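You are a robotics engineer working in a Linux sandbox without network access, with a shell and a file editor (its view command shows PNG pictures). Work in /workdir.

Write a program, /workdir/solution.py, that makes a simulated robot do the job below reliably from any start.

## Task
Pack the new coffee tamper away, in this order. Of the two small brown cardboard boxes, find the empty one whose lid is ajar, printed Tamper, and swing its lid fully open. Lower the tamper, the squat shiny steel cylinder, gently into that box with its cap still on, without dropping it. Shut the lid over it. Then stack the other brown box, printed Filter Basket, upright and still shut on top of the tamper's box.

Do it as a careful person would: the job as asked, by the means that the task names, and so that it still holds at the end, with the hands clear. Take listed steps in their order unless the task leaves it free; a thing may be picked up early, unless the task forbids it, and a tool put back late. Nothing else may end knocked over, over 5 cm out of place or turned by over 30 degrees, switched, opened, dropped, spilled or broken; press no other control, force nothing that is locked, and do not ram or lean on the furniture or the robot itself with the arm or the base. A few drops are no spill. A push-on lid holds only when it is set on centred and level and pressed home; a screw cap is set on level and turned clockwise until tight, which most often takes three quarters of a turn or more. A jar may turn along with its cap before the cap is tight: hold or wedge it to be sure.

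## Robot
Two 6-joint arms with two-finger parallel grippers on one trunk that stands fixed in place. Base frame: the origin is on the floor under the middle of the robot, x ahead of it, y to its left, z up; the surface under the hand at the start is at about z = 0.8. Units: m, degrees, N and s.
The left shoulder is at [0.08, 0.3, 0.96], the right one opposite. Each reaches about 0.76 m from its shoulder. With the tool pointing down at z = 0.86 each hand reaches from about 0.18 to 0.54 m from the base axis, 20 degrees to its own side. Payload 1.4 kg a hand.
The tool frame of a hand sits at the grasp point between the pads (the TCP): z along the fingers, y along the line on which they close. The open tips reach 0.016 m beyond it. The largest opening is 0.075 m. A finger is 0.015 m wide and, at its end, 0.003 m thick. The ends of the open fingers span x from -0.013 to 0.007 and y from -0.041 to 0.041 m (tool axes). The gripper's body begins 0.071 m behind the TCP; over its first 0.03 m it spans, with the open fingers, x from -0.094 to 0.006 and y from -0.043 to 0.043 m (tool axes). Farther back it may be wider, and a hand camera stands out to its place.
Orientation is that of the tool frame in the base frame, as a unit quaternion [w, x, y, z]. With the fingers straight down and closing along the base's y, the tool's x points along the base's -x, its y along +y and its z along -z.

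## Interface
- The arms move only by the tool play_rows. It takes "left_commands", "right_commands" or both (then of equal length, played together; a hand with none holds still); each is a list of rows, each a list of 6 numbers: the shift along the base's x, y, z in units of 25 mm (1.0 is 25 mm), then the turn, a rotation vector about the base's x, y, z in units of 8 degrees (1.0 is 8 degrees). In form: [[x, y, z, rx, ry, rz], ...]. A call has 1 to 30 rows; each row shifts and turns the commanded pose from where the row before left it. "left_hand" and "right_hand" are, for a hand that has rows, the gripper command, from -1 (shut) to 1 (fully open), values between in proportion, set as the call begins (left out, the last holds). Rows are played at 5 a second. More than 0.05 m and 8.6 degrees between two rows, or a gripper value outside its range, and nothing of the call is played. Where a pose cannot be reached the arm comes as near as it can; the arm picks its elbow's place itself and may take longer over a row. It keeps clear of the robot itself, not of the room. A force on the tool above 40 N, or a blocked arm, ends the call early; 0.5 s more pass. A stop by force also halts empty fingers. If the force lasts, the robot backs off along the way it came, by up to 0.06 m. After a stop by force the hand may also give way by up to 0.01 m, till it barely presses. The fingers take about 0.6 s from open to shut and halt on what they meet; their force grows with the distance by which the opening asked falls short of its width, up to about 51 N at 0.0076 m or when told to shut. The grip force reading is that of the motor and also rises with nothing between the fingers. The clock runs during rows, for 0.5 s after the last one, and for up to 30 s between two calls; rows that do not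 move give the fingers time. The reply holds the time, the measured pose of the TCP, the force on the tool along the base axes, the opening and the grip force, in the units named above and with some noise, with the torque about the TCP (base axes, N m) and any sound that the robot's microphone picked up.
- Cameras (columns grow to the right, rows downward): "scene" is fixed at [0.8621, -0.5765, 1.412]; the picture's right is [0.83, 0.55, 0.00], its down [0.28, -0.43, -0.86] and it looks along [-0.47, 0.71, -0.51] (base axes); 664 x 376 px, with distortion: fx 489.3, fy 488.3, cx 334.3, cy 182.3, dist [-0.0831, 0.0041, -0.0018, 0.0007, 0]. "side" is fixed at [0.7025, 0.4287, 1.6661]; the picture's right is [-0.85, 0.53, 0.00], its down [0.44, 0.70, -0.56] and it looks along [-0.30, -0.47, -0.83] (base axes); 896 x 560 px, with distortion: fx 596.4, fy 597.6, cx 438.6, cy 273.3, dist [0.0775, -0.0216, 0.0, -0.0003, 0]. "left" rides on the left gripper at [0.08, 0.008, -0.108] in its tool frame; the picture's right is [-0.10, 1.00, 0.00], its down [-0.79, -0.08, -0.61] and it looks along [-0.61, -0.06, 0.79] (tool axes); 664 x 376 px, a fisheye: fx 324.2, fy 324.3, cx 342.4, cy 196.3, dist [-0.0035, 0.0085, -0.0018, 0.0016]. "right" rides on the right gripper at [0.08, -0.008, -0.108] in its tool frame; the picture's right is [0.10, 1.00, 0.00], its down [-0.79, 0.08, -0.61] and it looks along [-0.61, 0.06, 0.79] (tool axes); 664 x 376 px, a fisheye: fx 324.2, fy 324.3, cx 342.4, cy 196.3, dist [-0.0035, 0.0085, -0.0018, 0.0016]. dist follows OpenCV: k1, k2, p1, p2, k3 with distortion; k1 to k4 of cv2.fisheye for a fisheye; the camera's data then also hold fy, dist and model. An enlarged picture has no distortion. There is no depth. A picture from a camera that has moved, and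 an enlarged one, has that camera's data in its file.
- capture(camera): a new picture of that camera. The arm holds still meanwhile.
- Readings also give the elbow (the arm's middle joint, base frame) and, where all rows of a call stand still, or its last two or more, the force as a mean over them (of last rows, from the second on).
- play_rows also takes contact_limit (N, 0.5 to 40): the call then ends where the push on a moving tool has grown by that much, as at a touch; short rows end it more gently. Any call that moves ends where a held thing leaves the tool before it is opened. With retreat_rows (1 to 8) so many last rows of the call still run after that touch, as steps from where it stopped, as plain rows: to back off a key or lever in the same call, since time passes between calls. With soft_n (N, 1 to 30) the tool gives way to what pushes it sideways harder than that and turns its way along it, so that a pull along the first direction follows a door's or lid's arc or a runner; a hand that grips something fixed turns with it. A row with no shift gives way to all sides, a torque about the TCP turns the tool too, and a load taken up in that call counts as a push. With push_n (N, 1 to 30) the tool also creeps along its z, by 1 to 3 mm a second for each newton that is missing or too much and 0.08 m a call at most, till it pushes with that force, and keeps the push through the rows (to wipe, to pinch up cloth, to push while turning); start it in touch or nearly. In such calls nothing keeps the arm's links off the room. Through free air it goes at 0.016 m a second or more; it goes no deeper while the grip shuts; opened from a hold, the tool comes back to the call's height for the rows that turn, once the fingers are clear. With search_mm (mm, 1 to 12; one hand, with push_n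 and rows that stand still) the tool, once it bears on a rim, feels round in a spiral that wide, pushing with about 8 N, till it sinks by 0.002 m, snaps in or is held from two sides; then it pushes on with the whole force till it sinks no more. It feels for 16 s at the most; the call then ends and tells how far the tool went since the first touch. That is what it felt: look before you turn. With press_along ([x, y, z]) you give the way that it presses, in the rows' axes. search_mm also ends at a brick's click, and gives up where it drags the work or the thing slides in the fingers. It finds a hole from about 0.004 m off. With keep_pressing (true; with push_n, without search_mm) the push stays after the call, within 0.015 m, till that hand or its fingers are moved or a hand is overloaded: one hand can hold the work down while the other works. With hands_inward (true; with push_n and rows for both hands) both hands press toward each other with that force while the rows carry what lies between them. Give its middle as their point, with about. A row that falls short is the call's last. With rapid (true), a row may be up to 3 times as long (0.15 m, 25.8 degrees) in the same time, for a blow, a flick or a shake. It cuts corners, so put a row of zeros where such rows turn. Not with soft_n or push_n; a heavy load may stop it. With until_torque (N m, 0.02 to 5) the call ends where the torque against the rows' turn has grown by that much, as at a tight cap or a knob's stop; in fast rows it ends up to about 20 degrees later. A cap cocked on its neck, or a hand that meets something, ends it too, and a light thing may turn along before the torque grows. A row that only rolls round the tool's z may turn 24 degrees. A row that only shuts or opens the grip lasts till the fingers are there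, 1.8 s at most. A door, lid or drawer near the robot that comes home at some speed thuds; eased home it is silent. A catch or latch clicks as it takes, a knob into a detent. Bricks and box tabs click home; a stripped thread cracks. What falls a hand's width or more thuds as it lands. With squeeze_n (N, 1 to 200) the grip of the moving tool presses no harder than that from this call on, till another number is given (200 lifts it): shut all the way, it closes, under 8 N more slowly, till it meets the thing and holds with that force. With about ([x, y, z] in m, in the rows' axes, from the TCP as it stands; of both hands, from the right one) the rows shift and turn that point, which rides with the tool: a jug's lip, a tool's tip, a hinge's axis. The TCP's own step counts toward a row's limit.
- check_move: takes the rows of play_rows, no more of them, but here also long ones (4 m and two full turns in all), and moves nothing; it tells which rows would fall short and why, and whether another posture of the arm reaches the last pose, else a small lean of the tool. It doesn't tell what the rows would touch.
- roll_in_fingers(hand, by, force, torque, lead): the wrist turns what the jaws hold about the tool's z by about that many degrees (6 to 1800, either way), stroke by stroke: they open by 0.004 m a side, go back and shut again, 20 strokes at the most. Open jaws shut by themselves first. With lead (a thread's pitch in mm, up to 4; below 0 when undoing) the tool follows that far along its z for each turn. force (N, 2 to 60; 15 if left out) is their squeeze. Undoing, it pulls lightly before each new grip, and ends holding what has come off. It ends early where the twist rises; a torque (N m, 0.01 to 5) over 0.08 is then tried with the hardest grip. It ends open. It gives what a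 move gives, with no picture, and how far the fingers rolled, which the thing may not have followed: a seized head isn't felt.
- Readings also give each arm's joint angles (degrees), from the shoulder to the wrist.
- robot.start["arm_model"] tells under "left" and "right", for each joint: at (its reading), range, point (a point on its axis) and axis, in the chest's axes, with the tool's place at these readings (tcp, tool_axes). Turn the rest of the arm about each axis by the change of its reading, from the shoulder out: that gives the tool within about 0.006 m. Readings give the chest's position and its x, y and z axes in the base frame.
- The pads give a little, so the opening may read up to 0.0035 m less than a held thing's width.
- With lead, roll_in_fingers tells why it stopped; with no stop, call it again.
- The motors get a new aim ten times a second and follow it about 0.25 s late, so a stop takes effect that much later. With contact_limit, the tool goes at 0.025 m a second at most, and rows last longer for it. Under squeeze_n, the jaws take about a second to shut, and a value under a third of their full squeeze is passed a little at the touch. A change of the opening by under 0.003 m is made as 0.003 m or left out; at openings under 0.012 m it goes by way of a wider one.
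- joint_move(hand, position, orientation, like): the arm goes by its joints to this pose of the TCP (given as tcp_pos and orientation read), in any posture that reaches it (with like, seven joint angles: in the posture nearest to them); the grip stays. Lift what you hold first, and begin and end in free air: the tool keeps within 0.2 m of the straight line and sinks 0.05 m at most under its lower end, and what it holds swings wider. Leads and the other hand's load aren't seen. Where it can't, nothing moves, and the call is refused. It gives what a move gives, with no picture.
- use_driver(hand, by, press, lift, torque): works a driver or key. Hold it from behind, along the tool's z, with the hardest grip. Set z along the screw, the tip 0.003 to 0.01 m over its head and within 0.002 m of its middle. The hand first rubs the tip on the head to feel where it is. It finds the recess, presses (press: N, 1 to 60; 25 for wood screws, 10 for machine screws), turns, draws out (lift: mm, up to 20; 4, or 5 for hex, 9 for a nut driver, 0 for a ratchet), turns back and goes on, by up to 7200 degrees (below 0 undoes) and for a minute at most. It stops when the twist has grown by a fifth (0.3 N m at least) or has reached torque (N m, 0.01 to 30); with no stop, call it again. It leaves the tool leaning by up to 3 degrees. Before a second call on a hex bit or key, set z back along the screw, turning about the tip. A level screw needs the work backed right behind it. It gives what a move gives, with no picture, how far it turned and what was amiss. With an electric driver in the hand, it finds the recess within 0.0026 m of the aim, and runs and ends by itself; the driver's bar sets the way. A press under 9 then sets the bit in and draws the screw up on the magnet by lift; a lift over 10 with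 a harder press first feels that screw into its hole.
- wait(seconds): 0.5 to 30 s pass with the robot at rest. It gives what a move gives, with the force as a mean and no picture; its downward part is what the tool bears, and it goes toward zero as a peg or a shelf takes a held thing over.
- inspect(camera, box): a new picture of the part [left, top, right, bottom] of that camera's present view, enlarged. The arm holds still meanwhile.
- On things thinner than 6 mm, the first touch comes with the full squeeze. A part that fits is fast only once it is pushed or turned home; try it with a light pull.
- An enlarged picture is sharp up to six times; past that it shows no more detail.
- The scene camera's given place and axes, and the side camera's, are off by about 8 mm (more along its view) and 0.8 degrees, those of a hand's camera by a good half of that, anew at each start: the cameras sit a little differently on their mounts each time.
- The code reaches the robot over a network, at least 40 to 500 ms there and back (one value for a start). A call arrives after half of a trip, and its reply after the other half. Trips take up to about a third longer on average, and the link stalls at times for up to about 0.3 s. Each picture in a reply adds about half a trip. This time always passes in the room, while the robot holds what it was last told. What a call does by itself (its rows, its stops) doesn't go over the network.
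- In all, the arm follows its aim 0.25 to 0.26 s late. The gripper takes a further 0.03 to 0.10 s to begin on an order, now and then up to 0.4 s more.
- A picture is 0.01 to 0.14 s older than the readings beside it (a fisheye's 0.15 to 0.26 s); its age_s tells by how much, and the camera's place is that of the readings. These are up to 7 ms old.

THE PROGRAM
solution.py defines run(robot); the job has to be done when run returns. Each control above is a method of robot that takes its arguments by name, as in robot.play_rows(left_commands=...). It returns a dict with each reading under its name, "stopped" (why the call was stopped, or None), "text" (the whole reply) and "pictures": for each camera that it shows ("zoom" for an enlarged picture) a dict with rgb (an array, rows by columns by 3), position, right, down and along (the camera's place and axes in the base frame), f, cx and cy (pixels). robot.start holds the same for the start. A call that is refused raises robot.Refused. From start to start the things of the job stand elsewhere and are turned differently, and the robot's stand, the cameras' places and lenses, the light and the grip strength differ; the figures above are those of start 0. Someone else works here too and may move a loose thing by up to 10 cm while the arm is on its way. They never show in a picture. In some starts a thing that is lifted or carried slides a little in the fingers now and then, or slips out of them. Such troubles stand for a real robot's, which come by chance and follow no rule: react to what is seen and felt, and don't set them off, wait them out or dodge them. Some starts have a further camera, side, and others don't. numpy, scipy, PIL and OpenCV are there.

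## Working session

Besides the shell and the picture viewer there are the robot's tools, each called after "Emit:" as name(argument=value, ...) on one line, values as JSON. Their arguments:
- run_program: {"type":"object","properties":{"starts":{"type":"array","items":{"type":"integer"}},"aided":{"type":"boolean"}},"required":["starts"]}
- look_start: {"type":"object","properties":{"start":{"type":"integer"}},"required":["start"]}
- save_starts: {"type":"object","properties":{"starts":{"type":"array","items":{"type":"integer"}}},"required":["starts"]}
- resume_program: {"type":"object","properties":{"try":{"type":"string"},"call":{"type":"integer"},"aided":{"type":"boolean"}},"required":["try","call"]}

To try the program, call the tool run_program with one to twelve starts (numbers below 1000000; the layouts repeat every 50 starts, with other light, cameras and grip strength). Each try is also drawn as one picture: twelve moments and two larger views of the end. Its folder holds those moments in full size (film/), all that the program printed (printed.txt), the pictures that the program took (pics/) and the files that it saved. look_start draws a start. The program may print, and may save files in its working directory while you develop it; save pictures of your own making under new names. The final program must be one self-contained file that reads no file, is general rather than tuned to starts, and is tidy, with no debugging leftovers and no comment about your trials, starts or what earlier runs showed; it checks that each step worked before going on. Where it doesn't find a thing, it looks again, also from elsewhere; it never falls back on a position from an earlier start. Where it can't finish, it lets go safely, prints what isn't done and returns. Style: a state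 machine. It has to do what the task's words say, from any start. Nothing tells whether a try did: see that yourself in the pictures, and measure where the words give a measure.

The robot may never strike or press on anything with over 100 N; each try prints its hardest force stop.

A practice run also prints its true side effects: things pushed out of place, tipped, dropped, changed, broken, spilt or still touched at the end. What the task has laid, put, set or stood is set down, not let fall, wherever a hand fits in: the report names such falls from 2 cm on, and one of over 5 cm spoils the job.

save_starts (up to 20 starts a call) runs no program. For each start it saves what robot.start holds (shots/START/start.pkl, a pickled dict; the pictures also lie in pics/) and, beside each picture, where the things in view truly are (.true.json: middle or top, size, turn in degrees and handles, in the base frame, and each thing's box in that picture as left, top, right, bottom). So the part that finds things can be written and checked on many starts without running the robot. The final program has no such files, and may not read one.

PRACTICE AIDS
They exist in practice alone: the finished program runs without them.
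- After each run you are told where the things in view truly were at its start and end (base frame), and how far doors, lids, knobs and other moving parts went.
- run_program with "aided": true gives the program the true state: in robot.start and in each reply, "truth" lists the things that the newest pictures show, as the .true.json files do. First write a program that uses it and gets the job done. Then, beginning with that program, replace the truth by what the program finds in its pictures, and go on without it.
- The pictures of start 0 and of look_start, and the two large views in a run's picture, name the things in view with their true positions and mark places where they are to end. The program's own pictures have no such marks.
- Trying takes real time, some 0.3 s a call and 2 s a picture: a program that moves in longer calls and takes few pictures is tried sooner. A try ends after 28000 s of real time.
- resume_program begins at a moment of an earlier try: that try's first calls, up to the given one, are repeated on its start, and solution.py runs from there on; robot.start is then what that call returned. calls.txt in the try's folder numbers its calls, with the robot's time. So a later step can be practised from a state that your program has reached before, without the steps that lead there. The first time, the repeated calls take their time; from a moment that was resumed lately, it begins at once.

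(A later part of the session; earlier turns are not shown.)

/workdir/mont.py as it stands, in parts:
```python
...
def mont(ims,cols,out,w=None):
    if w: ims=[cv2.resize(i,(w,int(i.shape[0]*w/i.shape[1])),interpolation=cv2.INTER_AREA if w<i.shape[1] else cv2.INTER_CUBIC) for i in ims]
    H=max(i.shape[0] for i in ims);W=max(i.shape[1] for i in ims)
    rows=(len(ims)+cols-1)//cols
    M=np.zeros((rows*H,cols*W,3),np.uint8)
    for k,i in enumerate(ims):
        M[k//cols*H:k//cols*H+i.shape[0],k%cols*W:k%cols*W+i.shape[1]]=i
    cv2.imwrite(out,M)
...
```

Emit:
run_program(starts=[540,541,542,543,544,545,546,547,548,549], aided=false)

```text
start 540: the program ran to its end; ended at 329 s after 189 calls; force stops 0; side effects: none; picture: runs/040_start540/film.png
truly, at the start (base frame, m): tamper box lid middle [0.455, -0.189, 0.894], turned to 44.3 degrees (shut 0.0, open 150.0); coffee tamper middle [0.701, -0.042, 0.845], turned -70.0 degrees; tamper box middle [0.46, -0.19, 0.834], turned -101.0 degrees; basket box middle [0.68, 0.246, 0.832], turned 75.0 degrees; espresso cup middle [0.575, 0.41, 0.828], turned 180.0 degrees; tamping mat middle [0.61, -0.43, 0.803], turned -86.0 degrees; espresso cup middle [0.59, 0.5, 0.828], turned 110.0 degrees; basket box lid middle [0.676, 0.247, 0.864], turned to -0.0 degrees (shut 0.0, open 150.0); milk pitcher middle [0.701, 0.385, 0.847], turned 60.0 degrees; tamper cap middle [0.701, -0.042, 0.818], turned -70.0 degrees; bubble wrap middle [0.694, -0.019, 0.803], its own corners [[0.645, 0.078, 0.809], [0.647, -0.117, 0.809], [0.753, -0.12, 0.803], [0.745, 0.079, 0.803]], 100% lying open; teaspoon middle [0.765, -0.46, 0.807], turned -10.0 degrees; kitchen scale middle [0.63, -0.66, 0.809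], turned -90.0 degrees; brew lever middle [0.647, 0.62, 1.048], turned to -0.0 degrees (shut 0.0, open 62.0); kitchen scale tare button middle [0.544, -0.715, 0.819], slid to -0.0 (shut 0.0, open 0.002)
truly, at the end (base frame, m): tamper box lid middle [0.464, -0.19, 0.868], turned to -0.0 degrees (shut 0.0, open 150.0); tamper box middle [0.46, -0.19, 0.834], turned -101.0 degrees; basket box middle [0.461, -0.193, 0.901], turned 78.0 degrees; basket box lid middle [0.457, -0.192, 0.934], turned to -0.0 degrees (shut 0.0, open 150.0); espresso cup middle [0.575, 0.41, 0.828], turned 180.0 degrees; espresso cup middle [0.59, 0.5, 0.828], turned 110.0 degrees; tamping mat middle [0.61, -0.43, 0.803], turned -86.0 degrees
truly, parts that move: tamper box lid turns from 0 (shut) to 150 (open) degrees: 44.3 at the start, -0 to 150 on the way, -0 at the end; basket box lid turns from 0 (shut) to 150 (open) degrees: -0 at the start, -0 to -0 on the way, -0 at the end; brew lever turns from 0 (shut) to 62 (open) degrees: -0 at the start, -0 to -0 on the way, -0 at the end; kitchen scale tare button slides from 0 (shut) to 2 (open) mm: -0 at the start, -0 to -0 on the way, -0 at the end; steam wand turns from 0 (shut) to 55 (open) degrees: -0 at the start, -0 to -0 on the way, -0 at the end
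The tamper is packed, its box is shut, and the basket box stands on it.

start 541: the program ran to its end; ended at 356 s after 191 calls; force stops 0; side effects: none; picture: runs/040_start541/film.png
truly, at the start (base frame, m): tamper box lid middle [0.502, -0.224, 0.894], turned to 44.3 degrees (shut 0.0, open 150.0); coffee tamper middle [0.651, -0.042, 0.845], turned -70.0 degrees; tamper box middle [0.502, -0.229, 0.834], turned 180.0 degrees; basket box middle [0.627, 0.146, 0.832], turned 11.0 degrees; espresso cup middle [0.525, 0.41, 0.828], turned 180.0 degrees; tamping mat middle [0.56, -0.43, 0.803], turned -86.0 degrees; espresso cup middle [0.54, 0.5, 0.828], turned 110.0 degrees; basket box lid middle [0.626, 0.15, 0.864], turned to -0.0 degrees (shut 0.0, open 150.0); milk pitcher middle [0.651, 0.385, 0.847], turned 60.0 degrees; tamper cap middle [0.651, -0.042, 0.818], turned -70.0 degrees; bubble wrap middle [0.644, -0.019, 0.803], its own corners [[0.595, 0.078, 0.809], [0.597, -0.117, 0.809], [0.703, -0.12, 0.803], [0.695, 0.079, 0.803]], 100% lying open; teaspoon middle [0.715, -0.46, 0.807], turned -10.0 degrees; kitchen scale middle [0.58, -0.66, 0.809], turned -90.0 degrees; brew lever middle [0.597, 0.62, 1.048], turned to -0.0 degrees (shut 0.0, open 62.0); sugar bowl middle [0.74, -0.545, 0.82], turned -90.0 degrees; kitchen scale tare button middle [0.494, -0.715, 0.819], slid to -0.0 (shut 0.0, open 0.002)
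truly, at the end (base frame, m): tamper box lid middle [0.502, -0.23, 0.868], turned to -0.0 degrees (shut 0.0, open 150.0); tamper box middle [0.502, -0.226, 0.834], turned 178.0 degrees; basket box middle [0.502, -0.222, 0.901], turned -93.0 degrees; espresso cup middle [0.525, 0.41, 0.828], turned 180.0 degrees; basket box lid middle [0.506, -0.222, 0.934], turned to -0.0 degrees (shut 0.0, open 150.0); espresso cup middle [0.54, 0.5, 0.828], turned 110.0 degrees; tamping mat middle [0.56, -0.43, 0.803], turned -86.0 degrees; brew lever middle [0.597, 0.62, 1.048], turned to -0.0 degrees (shut 0.0, open 62.0); milk pitcher middle [0.651, 0.385, 0.847], turned 60.0 degrees
truly, parts that move: tamper box lid turns from 0 (shut) to 150 (open) degrees: 44.3 at the start, -0 to 150 on the way, -0 at the end; basket box lid turns from 0 (shut) to 150 (open) degrees: -0 at the start, -0 to -0 on the way, -0 at the end; brew lever turns from 0 (shut) to 62 (open) degrees: -0 at the start, -0 to -0 on the way, -0 at the end; kitchen scale tare button slides from 0 (shut) to 2 (open) mm: -0 at the start, -0 to -0 on the way, -0 at the end; steam wand turns from 0 (shut) to 55 (open) degrees: -0 at the start, -0 to -0 on the way, -0 at the end
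The tamper is packed, its box is shut, and the basket box stands on it.

start 542: the program ran to its end; ended at 300 s after 171 calls; force stops 0; side effects: none; picture: runs/040_start542/film.png
truly, at the start (base frame, m): tamper box lid middle [0.345, -0.202, 0.894], turned to 44.3 degrees (shut 0.0, open 150.0); coffee tamper middle [0.651, 0.008, 0.845], turned -70.0 degrees; tamper box middle [0.343, -0.197, 0.834], turned 24.0 degrees; basket box middle [0.464, 0.286, 0.832], turned -138.0 degrees; basket box lid middle [0.467, 0.283, 0.864], turned to -0.0 degrees (shut 0.0, open 150.0); tamping mat middle [0.56, -0.38, 0.803], turned -86.0 degrees; espresso cup middle [0.525, 0.46, 0.828], turned 180.0 degrees; espresso cup middle [0.54, 0.55, 0.828], turned 110.0 degrees; milk pitcher middle [0.651, 0.435, 0.847], turned 60.0 degrees; teaspoon middle [0.715, -0.41, 0.807], turned -10.0 degrees; kitchen scale middle [0.58, -0.61, 0.809], turned -90.0 degrees; bubble wrap middle [0.644, 0.031, 0.803], its own corners [[0.595, 0.128, 0.809], [0.597, -0.067, 0.809], [0.703, -0.07, 0.803], [0.695, 0.129, 0.803]], 100% lying open; kitchen scale tare button middle [0.494, -0.665, 0.819], slid to -0.0 (shut 0.0, open 0.002); tamper cap middle [0.651, 0.008, 0.818], turned -70.0 degrees; sugar bowl middle [0.74, -0.495, 0.82], turned -90.0 degrees
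truly, at the end (base frame, m): tamper box lid middle [0.345, -0.196, 0.868], turned to -0.0 degrees (shut 0.0, open 150.0); tamper box middle [0.346, -0.2, 0.834], turned 22.0 degrees; basket box middle [0.348, -0.201, 0.901], turned 112.0 degrees; basket box lid middle [0.344, -0.203, 0.934], turned to -0.0 degrees (shut 0.0, open 150.0); espresso cup middle [0.525, 0.46, 0.828], turned 180.0 degrees; espresso cup middle [0.54, 0.55, 0.828], turned 110.0 degrees; tamping mat middle [0.56, -0.38, 0.803], turned -86.0 degrees; kitchen scale tare button middle [0.494, -0.665, 0.819], slid to -0.0 (shut 0.0, open 0.002); kitchen scale middle [0.58, -0.61, 0.809], turned -90.0 degrees
truly, parts that move: tamper box lid turns from 0 (shut) to 150 (open) degrees: 44.3 at the start, -0 to 150 on the way, -0 at the end; basket box lid turns from 0 (shut) to 150 (open) degrees: -0 at the start, -0 to -0 on the way, -0 at the end; kitchen scale tare button slides from 0 (shut) to 2 (open) mm: -0 at the start, -0 to -0 on the way, -0 at the end; brew lever turns from 0 (shut) to 62 (open) degrees: -0 at the start, -0 to -0 on the way, -0 at the end
The tamper is packed, its box is shut, and the basket box stands on it.

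start 543: the program ran to its end; ended at 367 s after 203 calls; force stops 0; side effects: none; picture: runs/040_start543/film.png
truly, at the start (base frame, m): tamper box lid middle [0.572, -0.251, 0.894], turned to 44.3 degrees (shut 0.0, open 150.0); coffee tamper middle [0.701, -0.042, 0.845], turned -70.0 degrees; tamper box middle [0.573, -0.256, 0.834], turned -171.0 degrees; basket box middle [0.757, 0.245, 0.832], turned 70.0 degrees; espresso cup middle [0.575, 0.41, 0.828], turned 180.0 degrees; tamping mat middle [0.61, -0.43, 0.803], turned -86.0 degrees; espresso cup middle [0.59, 0.5, 0.828], turned 110.0 degrees; milk pitcher middle [0.701, 0.385, 0.847], turned 60.0 degrees; basket box lid middle [0.753, 0.246, 0.864], turned to -0.0 degrees (shut 0.0, open 150.0); tamper cap middle [0.701, -0.042, 0.818], turned -70.0 degrees; bubble wrap middle [0.694, -0.019, 0.803], its own corners [[0.645, 0.078, 0.809], [0.647, -0.117, 0.809], [0.753, -0.12, 0.803], [0.745, 0.079, 0.803]], 100% lying open; teaspoon middle [0.765, -0.46, 0.807], turned -10.0 degrees; kitchen scale middle [0.63, -0.66, 0.809], turned -90.0 degrees; brew lever middle [0.647, 0.62, 1.048], turned to -0.0 degrees (shut 0.0, open 62.0); kitchen scale tare button middle [0.544, -0.715, 0.819], slid to -0.0 (shut 0.0, open 0.002)
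truly, at the end (base frame, m): tamper box lid middle [0.575, -0.26, 0.868], turned to -0.0 degrees (shut 0.0, open 150.0); tamper box middle [0.575, -0.256, 0.834], turned -170.0 degrees; basket box middle [0.573, -0.254, 0.901], turned 10.0 degrees; basket box lid middle [0.572, -0.249, 0.934], turned to 0.2 degrees (shut 0.0, open 150.0); espresso cup middle [0.575, 0.41, 0.828], turned 180.0 degrees; espresso cup middle [0.59, 0.5, 0.828], turned 110.0 degrees; tamping mat middle [0.61, -0.43, 0.803], turned -86.0 degrees
truly, parts that move: tamper box lid turns from 0 (shut) to 150 (open) degrees: 44.3 at the start, -0 to 150 on the way, -0 at the end; basket box lid turns from 0 (shut) to 150 (open) degrees: -0 at the start, -0 to 0.3 on the way, 0.2 at the end; brew lever turns from 0 (shut) to 62 (open) degrees: -0 at the start, -0 to -0 on the way, -0 at the end; kitchen scale tare button slides from 0 (shut) to 2 (open) mm: -0 at the start, -0 to -0 on the way, -0 at the end; steam wand turns from 0 (shut) to 55 (open) degrees: -0 at the start, -0 to -0 on the way, -0 at the end; steam knob turns from 0 (shut) to 120 (open) degrees: 0 at the start, 0 to 0 on the way, 0 at the end
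The tamper is packed, its box is shut, and the basket box stands on it.

start 544: the program ran to its end; ended at 308 s after 174 calls; force stops 0; side effects: none; picture: runs/040_start544/film.png
truly, at the start (base frame, m): tamper box lid middle [0.363, -0.154, 0.894], turned to 44.3 degrees (shut 0.0, open 150.0); coffee tamper middle [0.701, 0.008, 0.845], turned -70.0 degrees; tamper box middle [0.368, -0.151, 0.834], turned -61.0 degrees; basket box middle [0.719, 0.213, 0.832], turned 138.0 degrees; tamping mat middle [0.61, -0.38, 0.803], turned -86.0 degrees; espresso cup middle [0.575, 0.46, 0.828], turned 180.0 degrees; espresso cup middle [0.59, 0.55, 0.828], turned 110.0 degrees; basket box lid middle [0.716, 0.21, 0.864], turned to -0.0 degrees (shut 0.0, open 150.0); milk pitcher middle [0.701, 0.435, 0.847], turned 60.0 degrees; kitchen scale middle [0.63, -0.61, 0.809], turned -90.0 degrees; kitchen scale tare button middle [0.544, -0.665, 0.819], slid to -0.0 (shut 0.0, open 0.002); bubble wrap middle [0.694, 0.031, 0.803], its own corners [[0.645, 0.128, 0.809], [0.647, -0.067, 0.809], [0.753, -0.07, 0.803], [0.745, 0.129, 0.803]], 100% lying open; teaspoon middle [0.765, -0.41, 0.807], turned -10.0 degrees; tamper cap middle [0.701, 0.008, 0.818], turned -70.0 degrees; sugar bowl middle [0.79, -0.495, 0.82], turned -90.0 degrees
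truly, at the end (base frame, m): tamper box lid middle [0.372, -0.149, 0.868], turned to -0.0 degrees (shut 0.0, open 150.0); tamper box middle [0.368, -0.151, 0.834], turned -62.0 degrees; basket box middle [0.366, -0.152, 0.901], turned 114.0 degrees; basket box lid middle [0.362, -0.154, 0.934], turned to -0.0 degrees (shut 0.0, open 150.0); espresso cup middle [0.575, 0.46, 0.828], turned 180.0 degrees; espresso cup middle [0.59, 0.55, 0.828], turned 110.0 degrees; tamping mat middle [0.61, -0.38, 0.803], turned -86.0 degrees
truly, parts that move: tamper box lid turns from 0 (shut) to 150 (open) degrees: 44.3 at the start, -0 to 150 on the way, -0 at the end; basket box lid turns from 0 (shut) to 150 (open) degrees: -0 at the start, -0 to -0 on the way, -0 at the end; kitchen scale tare button slides from 0 (shut) to 2 (open) mm: -0 at the start, -0 to -0 on the way, -0 at the end; brew lever turns from 0 (shut) to 62 (open) degrees: -0 at the start, -0 to -0 on the way, -0 at the end
The tamper is packed, its box is shut, and the basket box stands on it.

start 545: the program ran to its end; ended at 328 s after 180 calls; force stops 0; side effects: none; picture: runs/040_start545/film.png
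truly, at the start (base frame, m): tamper box lid middle [0.387, -0.157, 0.894], turned to 44.3 degrees (shut 0.0, open 150.0); coffee tamper middle [0.701, 0.008, 0.845], turned -70.0 degrees; tamper box middle [0.39, -0.162, 0.834], turned -148.0 degrees; basket box middle [0.792, 0.213, 0.832], turned -129.0 degrees; tamping mat middle [0.61, -0.38, 0.803], turned -86.0 degrees; espresso cup middle [0.575, 0.46, 0.828], turned 180.0 degrees; espresso cup middle [0.59, 0.55, 0.828], turned 110.0 degrees; milk pitcher middle [0.701, 0.435, 0.847], turned 60.0 degrees; kitchen scale middle [0.63, -0.61, 0.809], turned -90.0 degrees; kitchen scale tare button middle [0.544, -0.665, 0.819], slid to -0.0 (shut 0.0, open 0.002); basket box lid middle [0.795, 0.21, 0.864], turned to -0.0 degrees (shut 0.0, open 150.0); bubble wrap middle [0.694, 0.031, 0.803], its own corners [[0.645, 0.128, 0.809], [0.647, -0.067, 0.809], [0.753, -0.07, 0.803], [0.745, 0.129, 0.803]], 100% lying open; teaspoon middle [0.765, -0.41, 0.807], turned -10.0 degrees; tamper cap middle [0.701, 0.008, 0.818], turned -70.0 degrees; sugar bowl middle [0.79, -0.495, 0.82], turned -90.0 degrees
truly, at the end (base frame, m): tamper box lid middle [0.392, -0.164, 0.868], turned to -0.0 degrees (shut 0.0, open 150.0); tamper box middle [0.389, -0.161, 0.834], turned -147.0 degrees; basket box middle [0.39, -0.164, 0.901], turned -147.0 degrees; basket box lid middle [0.392, -0.167, 0.934], turned to -0.0 degrees (shut 0.0, open 150.0); espresso cup middle [0.575, 0.46, 0.828], turned 180.0 degrees; espresso cup middle [0.59, 0.55, 0.828], turned 110.0 degrees; tamping mat middle [0.61, -0.38, 0.803], turned -86.0 degrees; kitchen scale tare button middle [0.544, -0.665, 0.819], slid to -0.0 (shut 0.0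, open 0.002)
truly, parts that move: tamper box lid turns from 0 (shut) to 150 (open) degrees: 44.3 at the start, -0 to 150 on the way, -0 at the end; kitchen scale tare button slides from 0 (shut) to 2 (open) mm: -0 at the start, -0 to -0 on the way, -0 at the end; basket box lid turns from 0 (shut) to 150 (open) degrees: -0 at the start, -0 to 0.1 on the way, -0 at the end; brew lever turns from 0 (shut) to 62 (open) degrees: -0 at the start, -0 to -0 on the way, -0 at the end; steam wand turns from 0 (shut) to 55 (open) degrees: -0 at the start, -0 to -0 on the way, -0 at the end; steam knob turns from 0 (shut) to 120 (open) degrees: 0 at the start, 0 to 0 on the way, 0 at the end
The tamper is packed, its box is shut, and the basket box stands on it.

start 546: the program ran to its end; ended at 341 s after 167 calls; force stops 0; side effects: none; picture: runs/040_start546/film.png
truly, at the start (base frame, m): tamper box lid middle [0.446, -0.187, 0.894], turned to 44.3 degrees (shut 0.0, open 150.0); coffee tamper middle [0.701, 0.008, 0.845], turned -70.0 degrees; tamper box middle [0.442, -0.184, 0.834], turned 54.0 degrees; basket box middle [0.774, 0.251, 0.832], turned -95.0 degrees; tamping mat middle [0.61, -0.38, 0.803], turned -86.0 degrees; espresso cup middle [0.575, 0.46, 0.828], turned 180.0 degrees; espresso cup middle [0.59, 0.55, 0.828], turned 110.0 degrees; milk pitcher middle [0.701, 0.435, 0.847], turned 60.0 degrees; basket box lid middle [0.778, 0.251, 0.864], turned to -0.0 degrees (shut 0.0, open 150.0); kitchen scale middle [0.63, -0.61, 0.809], turned -90.0 degrees; kitchen scale tare button middle [0.544, -0.665, 0.819], slid to -0.0 (shut 0.0, open 0.002); bubble wrap middle [0.694, 0.031, 0.803], its own corners [[0.645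, 0.128, 0.809], [0.647, -0.067, 0.809], [0.753, -0.07, 0.803], [0.745, 0.129, 0.803]], 100% lying open; teaspoon middle [0.765, -0.41, 0.807], turned -10.0 degrees; tamper cap middle [0.701, 0.008, 0.818], turned -70.0 degrees; sugar bowl middle [0.79, -0.495, 0.82], turned -90.0 degrees
truly, at the end (base frame, m): tamper box lid middle [0.444, -0.184, 0.868], turned to -0.0 degrees (shut 0.0, open 150.0); tamper box middle [0.447, -0.186, 0.834], turned 49.0 degrees; basket box middle [0.454, -0.184, 0.901], turned -138.0 degrees; basket box lid middle [0.457, -0.188, 0.934], turned to -0.0 degrees (shut 0.0, open 150.0); espresso cup middle [0.575, 0.46, 0.828], turned 180.0 degrees; espresso cup middle [0.59, 0.55, 0.828], turned 110.0 degrees; tamping mat middle [0.61, -0.38, 0.803], turned -86.0 degrees; kitchen scale tare button middle [0.544, -0.665, 0.819], slid to -0.0 (shut 0.0, open 0.002)
truly, parts that move: tamper box lid turns from 0 (shut) to 150 (open) degrees: 44.3 at the start, -0 to 150 on the way, -0 at the end; basket box lid turns from 0 (shut) to 150 (open) degrees: -0 at the start, -0 to 0.2 on the way, -0 at the end; kitchen scale tare button slides from 0 (shut) to 2 (open) mm: -0 at the start, -0 to -0 on the way, -0 at the end; steam wand turns from 0 (shut) to 55 (open) degrees: -0 at the start, -0 to -0 on the way, -0 at the end; steam knob turns from 0 (shut) to 120 (open) degrees: 0 at the start, 0 to 0 on the way, 0 at the end
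The tamper is packed, its box is shut, and the basket box stands on it.

start 547: the program ran to its end; ended at 340 s after 189 calls; force stops 0; side effects: none; picture: runs/040_start547/film.png
truly, at the start (base frame, m): tamper box lid middle [0.481, -0.286, 0.894], turned to 44.3 degrees (shut 0.0, open 150.0); coffee tamper middle [0.701, -0.042, 0.845], turned -70.0 degrees; tamper box middle [0.476, -0.287, 0.834], turned 97.0 degrees; basket box middle [0.539, 0.077, 0.832], turned 164.0 degrees; espresso cup middle [0.575, 0.41, 0.828], turned 180.0 degrees; basket box lid middle [0.538, 0.073, 0.864], turned to -0.0 degrees (shut 0.0, open 150.0); espresso cup middle [0.59, 0.5, 0.828], turned 110.0 degrees; milk pitcher middle [0.701, 0.385, 0.847], turned 60.0 degrees; kitchen scale middle [0.63, -0.66, 0.809], turned -90.0 degrees; tamping mat middle [0.61, -0.43, 0.803], turned -86.0 degrees; brew lever middle [0.647, 0.62, 1.048], turned to -0.0 degrees (shut 0.0, open 62.0); bubble wrap middle [0.694, -0.019, 0.803], its own corners [[0.645, 0.078, 0.809], [0.647, -0.117, 0.809], [0.753, -0.12, 0.803], [0.745, 0.079, 0.803]], 100% lying open
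truly, at the end (base frame, m): tamper box lid middle [0.477, -0.288, 0.868], turned to -0.0 degrees (shut 0.0, open 150.0); coffee tamper middle [0.483, -0.288, 0.842], turned -40.0 degrees; tamper box middle [0.481, -0.288, 0.834], turned 98.0 degrees; basket box middle [0.484, -0.289, 0.901], turned 101.0 degrees; basket box lid middle [0.48, -0.29, 0.934], turned to -0.0 degrees (shut 0.0, open 150.0); tamper cap middle [0.483, -0.288, 0.815], turned -40.0 degrees; espresso cup middle [0.575, 0.41, 0.828], turned 180.0 degrees; espresso cup middle [0.59, 0.5, 0.828], turned 110.0 degrees; tamping mat middle [0.61, -0.43, 0.803], turned -86.0 degrees
truly, parts that move: tamper box lid turns from 0 (shut) to 150 (open) degrees: 44.3 at the start, -0 to 150 on the way, -0 at the end; basket box lid turns from 0 (shut) to 150 (open) degrees: -0 at the start, -0 to 0.1 on the way, -0 at the end; brew lever turns from 0 (shut) to 62 (open) degrees: -0 at the start, -0 to -0 on the way, -0 at the end; kitchen scale tare button slides from 0 (shut) to 2 (open) mm: -0 at the start, -0 to -0 on the way, -0 at the end
The tamper is packed, its box is shut, and the basket box stands on it.

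start 548: the program ran to its end; ended at 283 s after 164 calls; force stops 0; side effects: none; picture: runs/040_start548/film.png
truly, at the start (base frame, m): tamper box lid middle [0.449, -0.097, 0.894], turned to 44.3 degrees (shut 0.0, open 150.0); coffee tamper middle [0.751, 0.058, 0.845], turned -70.0 degrees; tamper box middle [0.452, -0.093, 0.834], turned -35.0 degrees; basket box middle [0.637, 0.32, 0.832], turned -6.0 degrees; basket box lid middle [0.637, 0.324, 0.864], turned to -0.0 degrees (shut 0.0, open 150.0); tamping mat middle [0.66, -0.33, 0.803], turned -86.0 degrees; espresso cup middle [0.625, 0.51, 0.828], turned 180.0 degrees; kitchen scale tare button middle [0.594, -0.615, 0.819], slid to -0.0 (shut 0.0, open 0.002); espresso cup middle [0.64, 0.6, 0.828], turned 110.0 degrees; kitchen scale middle [0.68, -0.56, 0.809], turned -90.0 degrees; milk pitcher middle [0.751, 0.485, 0.847], turned 60.0 degrees; bubble wrap middle [0.744, 0.081, 0.803], its own corners [[0.695, 0.178, 0.809], [0.697, -0.017, 0.809], [0.803, -0.02, 0.803], [0.795, 0.179, 0.803]], 100% lying open; tamper cap middle [0.751, 0.058, 0.818], turned -70.0 degrees
truly, at the end (base frame, m): tamper box lid middle [0.453, -0.095, 0.868], turned to -0.0 degrees (shut 0.0, open 150.0); tamper box middle [0.45, -0.098, 0.834], turned -38.0 degrees; basket box middle [0.448, -0.099, 0.901], turned -41.0 degrees; basket box lid middle [0.451, -0.095, 0.934], turned to -0.0 degrees (shut 0.0, open 150.0); right table drawer middle [0.524, -0.4, 0.707], slid to 0.0 (shut 0.0, open 0.28); espresso cup middle [0.625, 0.51, 0.828], turned 180.0 degrees; kitchen scale tare button middle [0.594, -0.615, 0.819], slid to -0.0 (shut 0.0, open 0.002)
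truly, parts that move: tamper box lid turns from 0 (shut) to 150 (open) degrees: 44.3 at the start, -0 to 150 on the way, -0 at the end; basket box lid turns from 0 (shut) to 150 (open) degrees: -0 at the start, -0 to -0 on the way, -0 at the end; kitchen scale tare button slides from 0 (shut) to 2 (open) mm: -0 at the start, -0 to -0 on the way, -0 at the end; brew lever turns from 0 (shut) to 62 (open) degrees: -0 at the start, -0 to -0 on the way, -0 at the end; steam wand turns from 0 (shut) to 55 (open) degrees: -0 at the start, -0 to -0 on the way, -0 at the end; right table drawer slides from 0 (shut) to 280 (open) mm: 0 at the start, 0 to 0 on the way, 0 at the end
The tamper is packed, its box is shut, and the basket box stands on it.

start 549: the program ran to its end; ended at 312 s after 180 calls; force stops 0; side effects: none; picture: runs/040_start549/film.png
truly, at the start (base frame, m): tamper box lid middle [0.535, -0.003, 0.894], turned to 44.3 degrees (shut 0.0, open 150.0); coffee tamper middle [0.701, 0.058, 0.845], turned -70.0 degrees; tamper box middle [0.538, -0.007, 0.834], turned -142.0 degrees; basket box middle [0.575, 0.194, 0.832], turned 80.0 degrees; basket box lid middle [0.571, 0.195, 0.864], turned to -0.0 degrees (shut 0.0, open 150.0); tamping mat middle [0.61, -0.33, 0.803], turned -86.0 degrees; espresso cup middle [0.575, 0.51, 0.828], turned 180.0 degrees; kitchen scale tare button middle [0.544, -0.615, 0.819], slid to -0.0 (shut 0.0, open 0.002); kitchen scale middle [0.63, -0.56, 0.809], turned -90.0 degrees; espresso cup middle [0.59, 0.6, 0.828], turned 110.0 degrees; milk pitcher middle [0.701, 0.485, 0.847], turned 60.0 degrees; bubble wrap middle [0.694, 0.081, 0.803], its own corners [[0.645, 0.178, 0.809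], [0.647, -0.017, 0.809], [0.753, -0.02, 0.803], [0.745, 0.179, 0.803]], 100% lying open; tamper cap middle [0.701, 0.058, 0.818], turned -70.0 degrees; teaspoon middle [0.765, -0.36, 0.807], turned -10.0 degrees; sugar bowl middle [0.79, -0.445, 0.82], turned -90.0 degrees
truly, at the end (base frame, m): tamper box lid middle [0.544, -0.01, 0.868], turned to -0.0 degrees (shut 0.0, open 150.0); tamper box middle [0.541, -0.007, 0.834], turned -136.0 degrees; basket box middle [0.541, -0.01, 0.901], turned 43.0 degrees; espresso cup middle [0.575, 0.51, 0.828], turned 180.0 degrees; kitchen scale tare button middle [0.544, -0.615, 0.819], slid to -0.0 (shut 0.0, open 0.002); espresso cup middle [0.59, 0.6, 0.828], turned 110.0 degrees; tamping mat middle [0.61, -0.33, 0.803], turned -86.0 degrees
truly, parts that move: tamper box lid turns from 0 (shut) to 150 (open) degrees: 44.3 at the start, -0 to 150 on the way, -0 at the end; basket box lid turns from 0 (shut) to 150 (open) degrees: -0 at the start, -0 to -0 on the way, -0 at the end; kitchen scale tare button slides from 0 (shut) to 2 (open) mm: -0 at the start, -0 to -0 on the way, -0 at the end
The tamper is packed, its box is shut, and the basket box stands on it.
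```

```bash
cd /workdir; ls runs/040_start540; ls runs/040_start540/pics | tr '\n' ' '; echo; ls runs/040_start540/film; for s in 540 541 542 543 544 545 546 547 548 549; do echo "== $s"; cat runs/040_start$s/printed.txt; done; sed -n 1,200p runs/040_start540/calls.txt | cut -c1-110 | grep -n -i -E "capture|inspect" | head -70; cat mont.py
```

```text
calls.txt
film
film.png
pics
printed.txt
solution.py
000_left.json 000_left.png 000_right.json 000_right.png 000_scene.json 000_scene.png 000_side.json 000_side.png 002_left.json 002_left.png 006_right.json 006_right.png 009_side.json 009_side.png 010_zoom.json 010_zoom.png 011_zoom.json 011_zoom.png 012_zoom.json 012_zoom.png 013_zoom.json 013_zoom.png 015_scene.json 015_scene.png 018_right.json 018_right.png 021_right.json 021_right.png 025_right.json 025_right.png 027_right.json 027_right.png 030_right.json 030_right.png 032_right.json 032_right.png 035_right.json 035_right.png 037_right.json 037_right.png 042_right.json 042_right.png 045_right.json 045_right.png 047_right.json 047_right.png 052_right.json 052_right.png 056_right.json 056_right.png 060_right.json 060_right.png 063_right.json 063_right.png 067_right.json 067_right.png 084_right.json 084_right.png 087_right.json 087_right.png 089_right.json 089_right.png 091_right.json 091_right.png 096_right.json 096_right.png 099_right.json 099_right.png 102_right.json 102_right.png 104_right.json 104_right.png 111_right.json 111_right.png 113_right.json 113_right.png 123_right.json 123_right.png 126_right.json 126_right.png 134_right.json 134_right.png 138_right.json 138_right.png 159_right.json 159_right.png 162_right.json 162_right.png 164_right.json 164_right.png 167_right.json 167_right.png 170_right.json 170_right.png 172_right.json 172_right.png 174_right.json 174_right.png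 176_right.json 176_right.png 178_right.json 178_right.png 181_right.json 181_right.png 192_right.json 192_right.png 196_left.json 196_left.png 198_left.json 198_left.png 200_left.json 200_left.png 202_left.json 202_left.png 206_left.json 206_left.png 208_left.json 208_left.png 220_left.json 220_left.png 223_side.json 223_side.png 224_zoom.json 224_zoom.png 
00_0s.png
01_21s.png
02_42s.png
03_61s.png
04_82s.png
05_107s.png
06_130s.png
07_166s.png
08_196s.png
09_230s.png
10_293s.png
11_329s.png
== 540
The tamper is packed, its box is shut, and the basket box stands on it.
== 541
The tamper is packed, its box is shut, and the basket box stands on it.
== 542
The tamper is packed, its box is shut, and the basket box stands on it.
== 543
The tamper is packed, its box is shut, and the basket box stands on it.
== 544
The tamper is packed, its box is shut, and the basket box stands on it.
== 545
The tamper is packed, its box is shut, and the basket box stands on it.
== 546
The tamper is packed, its box is shut, and the basket box stands on it.
== 547
The tamper is packed, its box is shut, and the basket box stands on it.
== 548
The tamper is packed, its box is shut, and the basket box stands on it.
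== 549
The tamper is packed, its box is shut, and the basket box stands on it.
2:2 3.0 s capture
5:5 10.6 s capture
7:7 15.3 s capture
8:8 15.6 s inspect
9:9 17.4 s inspect
10:10 19.1 s inspect
11:11 21.3 s inspect
12:12 21.7 s capture
14:14 28.7 s capture
17:17 33.3 s capture
20:20 36.4 s capture
22:22 39.3 s capture
24:24 42.2 s capture
26:26 44.9 s capture
28:28 47.3 s capture
30:30 50.0 s capture
34:34 55.9 s capture
36:36 61.1 s capture
38:38 65.1 s capture
42:42 71.8 s capture
45:45 74.8 s capture
49:49 79.2 s capture
51:51 82.1 s capture
54:54 90.7 s capture
67:67 115.8 s capture
69:69 122.5 s capture
71:71 126.3 s capture
73:73 128.0 s capture
77:77 132.3 s capture
80:80 135.9 s capture
82:82 138.6 s capture
84:84 145.2 s capture
90:90 153.6 s capture
92:92 155.6 s capture
100:100 167.8 s capture
103:103 171.0 s capture
110:110 179.2 s capture
114:114 183.5 s capture
132:132 215.9 s capture
134:134 218.1 s capture
136:136 222.4 s capture
139:139 227.0 s capture
141:141 229.9 s capture
143:143 232.9 s capture
145:145 235.5 s capture
147:147 238.0 s capture
149:149 240.4 s capture
151:151 242.8 s capture
161:161 263.6 s capture
164:164 277.2 s capture
166:166 281.0 s capture
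168:168 283.5 s capture
170:170 286.4 s capture
173:173 296.2 s capture
175:175 300.4 s capture
186:186 320.4 s capture
188:188 329.0 s capture
189:189 329.3 s inspect
import sys,cv2,numpy as np
def mont(ims,cols,out,w=None):
    if w: ims=[cv2.resize(i,(w,int(i.shape[0]*w/i.shape[1])),interpolation=cv2.INTER_AREA if w<i.shape[1] else cv2.INTER_CUBIC) for i in ims]
    H=max(i.shape[0] for i in ims);W=max(i.shape[1] for i in ims)
    rows=(len(ims)+cols-1)//cols
    M=np.zeros((rows*H,cols*W,3),np.uint8)
    for k,i in enumerate(ims):
        M[k//cols*H:k//cols*H+i.shape[0],k%cols*W:k%cols*W+i.shape[1]]=i
    cv2.imwrite(out,M)
if __name__=='__main__':
    out=sys.argv[1];cols=int(sys.argv[2]);w=int(sys.argv[3])
    ims=[]
    for f in sys.argv[4:]:
        i=cv2.imread(f); cv2.putText(i,f.split("/")[-1],(5,i.shape[0]-6),0,0.45,(0,255,0),1); ims.append(i)
    mont(ims,cols,out,w or None)
```

View /workdir/runs/040_start546/film.png

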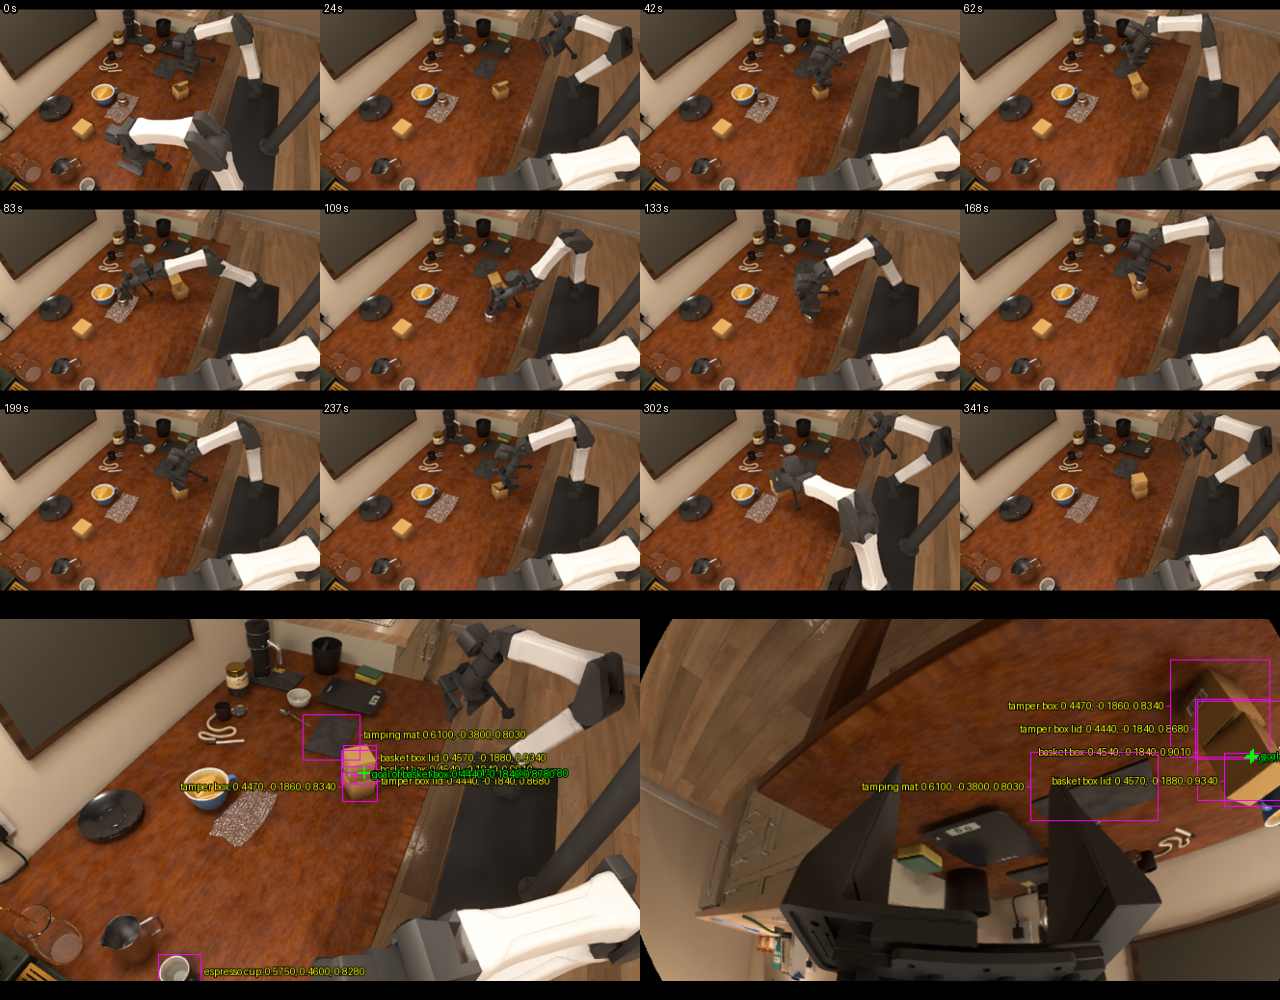

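```bash
cd /workdir; sed -n 100,140p runs/040_start540/calls.txt | cut -c1-160; cat runs/040_start540/pics/138_right.json; grep -n "def lower_in" -A75 solution.py
```

```text
100 167.8 s capture
101 169.5 s play_rows
102 170.8 s play_rows
103 171.0 s capture
104 172.7 s play_rows
105 173.9 s play_rows
106 175.2 s play_rows
107 176.5 s play_rows
108 177.7 s play_rows
109 179.0 s play_rows
110 179.2 s capture
111 180.8 s play_rows
112 182.1 s play_rows
113 183.4 s play_rows
114 183.5 s capture
115 185.8 s play_rows
116 187.7 s play_rows
117 188.8 s play_rows
118 190.0 s play_rows
119 191.3 s play_rows
120 193.4 s play_rows
121 195.6 s play_rows
122 197.7 s play_rows
123 199.8 s play_rows
124 201.8 s play_rows
125 203.9 s play_rows
126 206.0 s play_rows
127 208.0 s play_rows
128 210.1 s play_rows
129 212.2 s play_rows
130 213.6 s play_rows
131 215.7 s play_rows
132 215.9 s capture
133 217.9 s play_rows
134 218.1 s capture
135 222.2 s play_rows
136 222.4 s capture
137 225.6 s play_rows
138 226.8 s play_rows
139 227.0 s capture
140 229.8 s play_rows
{"position": [0.372, -0.257, 1.0285], "right": [-0.6349, 0.7708, -0.0518], "down": [0.425, 0.4044, 0.8099], "along": [0.6452, 0.4922, -0.5843], "f": 324.2, "cx": 342.4, "cy": 196.3, "fy": 324.3, "dist": [-0.0035, 0.0085, -0.0018, 0.0016], "model": "fisheye", "age_s": 0.234}1576:    def lower_in(self):
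1577-        arm, tamper, box = self.move.arm, self.tamper, self.box
1578-        rim = box.model.height
1579-        self.bring_over(rim + 0.02)
1580-        self.enter_box()
1581-        self.set_down(self.over(box.pose, self.seat(tamper)[2]), 0.007)
1582-        self.let_go(tamper.width + RELEASE)
1583-        self.slip_out()
1584-        arm.line(drawn_back(arm.pose, NEAR), opening=MAX_OPENING)
1585-        view = arm.look()
1586-        tamper.pose = None
1587-        self.watch(arm, box, CLOSE, view)
1588-        self.find_seated(view, tamper)
1589-        if not self.packed:
1590-            raise Setback("the tamper doesn't show in its box")
1591-        return self.next_step()
1592-
1593-    def stack(self):
1594-        arm, top = self.move.arm, self.seat(self.basket)[2]
1595-        self.bring_over(top + 0.022)
1596-        self.check_grip()
1597-        arm.reach(self.over(self.box.pose, top + 0.012), 0.03, np.eye(3) / [0.002, 0.002, 0.003])
1598-        self.set_down(self.over(self.box.pose, top), 0.007)
1599-        self.let_go(MAX_OPENING)
1600-        return State.LEAVE_SHUT
1601-
1602-    def leave_shut(self):
1603-        """Takes the open fingers off the basket box, on the level if there is room, lest they lift its lid in passing.
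1604-        A lid that has been lifted all the same is pressed down again."""
1605-        arm, basket = self.move.arm, self.basket
1606-        level = arm.pose[0] + 0.05 * unit(np.cross(UP, arm.pose[1][:, 1])), arm.pose[1]
1607-        here, there = (self.table.cost(arm, [pose], MAX_OPENING, [(basket, None)]) for pose in (arm.pose, level))
1608-        arm.line(level if there < here + 2 else drawn_back(arm.pose, NEAR), 0.03)
1609-        arm.line(drawn_back(arm.pose, 0.055))
1610-        for presses in itertools.count():
1611-            view = arm.look()
1612-            seen, shut = fit_lid(view, basket.model, basket.pose), fit(view, basket.model, basket.pose, CLOSE)
1613-            self.basket_ajar = seen.lid > LID_FLUSH and seen.merit > max(shut.merit + 0.04, basket.model.trust)
1614-            if not self.basket_ajar or presses == 2:
1615-                break
1616-            self.press_lid(arm, seen)
1617-        self.watch(arm, basket, CLOSE, view)
1618-        if not (self.stacked or self.move.place):
1619-            raise Setback("the basket box doesn't stand on the other")
1620-        return self.next_step()
1621-
1622-    def check(self):
1623-        """With the hands clear, looks whether the stack still stands."""
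1624-        for arm in self.arms:
1625-            self.park(arm)
1626-        verdicts = []
1627-        for camera in self.cameras:
1628-            view = self.enlarged(camera, self.overview(camera), self.basket.pose.p - 0.02 * UP)
1629-            verdicts.append(self.table.sight(view, self.basket, self.basket.pose.upright(), WIDE))
1630-            if verdicts[-1].merit > self.basket.model.trust:
1631-                break
1632-        else:
1633-            if any(pose.seen > 0.7 for pose in verdicts):
1634-                self.basket.pose = None
1635-                raise Setback("the stack doesn't show any more")
1636-        print("The tamper is packed, its box is shut, and the basket box stands on it.")
1637-        if self.basket_ajar:
1638-            print("Not done: the basket box's lid still looks ajar.")
1639-        return State.DONE
1640-
1641-    def recover(self):
1642-        """Draws back, keeping hold of what is still held, so that the table can be surveyed again."""
1643-        if self.grip and self.fingers_hold():
1644-            arm = self.move.arm
1645-            height = max(TABLE_Z + 0.12 - self.carried().p[2], 0.005)
1646-            arm.play([arm.pose] * 4 + straight(arm.pose, raised(arm.pose, height), 0.05), load=self.cargo.weight)
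1647-            self.travel(arm, arm.aside())
1648-            self.check_grip(keep=False)
1649-            return State.SURVEY
1650-        self.grip = None
1651-        for arm in self.arms:
```

```bash
cd /workdir; cat > t_inbox.py <<'E'
import sys,glob,os,cv2
from mont import mont
run=sys.argv[1]; ims=[]
for d in sorted(glob.glob(f'runs/{run}_start*')):
    calls=[l.split()[3] for l in open(d+'/calls.txt') if len(l.split())>3]
    pics=[p for p in sorted(glob.glob(d+'/pics/*.png')) if not os.path.basename(p).startswith('000')]
    gaps=[];n=0
    for c in calls:
        if c in('capture','inspect'): gaps.append(n); n=0
        else: n+=1
    assert len(gaps)==len(pics),(d,len(gaps),len(pics))
    k=max(range(len(gaps)),key=lambda i:gaps[i]+i*1e-3 if i<len(gaps)-6 else 0)
    im=cv2.imread(pics[k]); cv2.putText(im,d[-3:]+' '+os.path.basename(pics[k]),(5,22),0,0.7,(0,255,0),2); ims.append(im)
mont(ims,int(sys.argv[2]),f'v/inbox_{run}.png',int(sys.argv[3]))
E
python t_inbox.py 040 3 520
```

```text
(no output)
```

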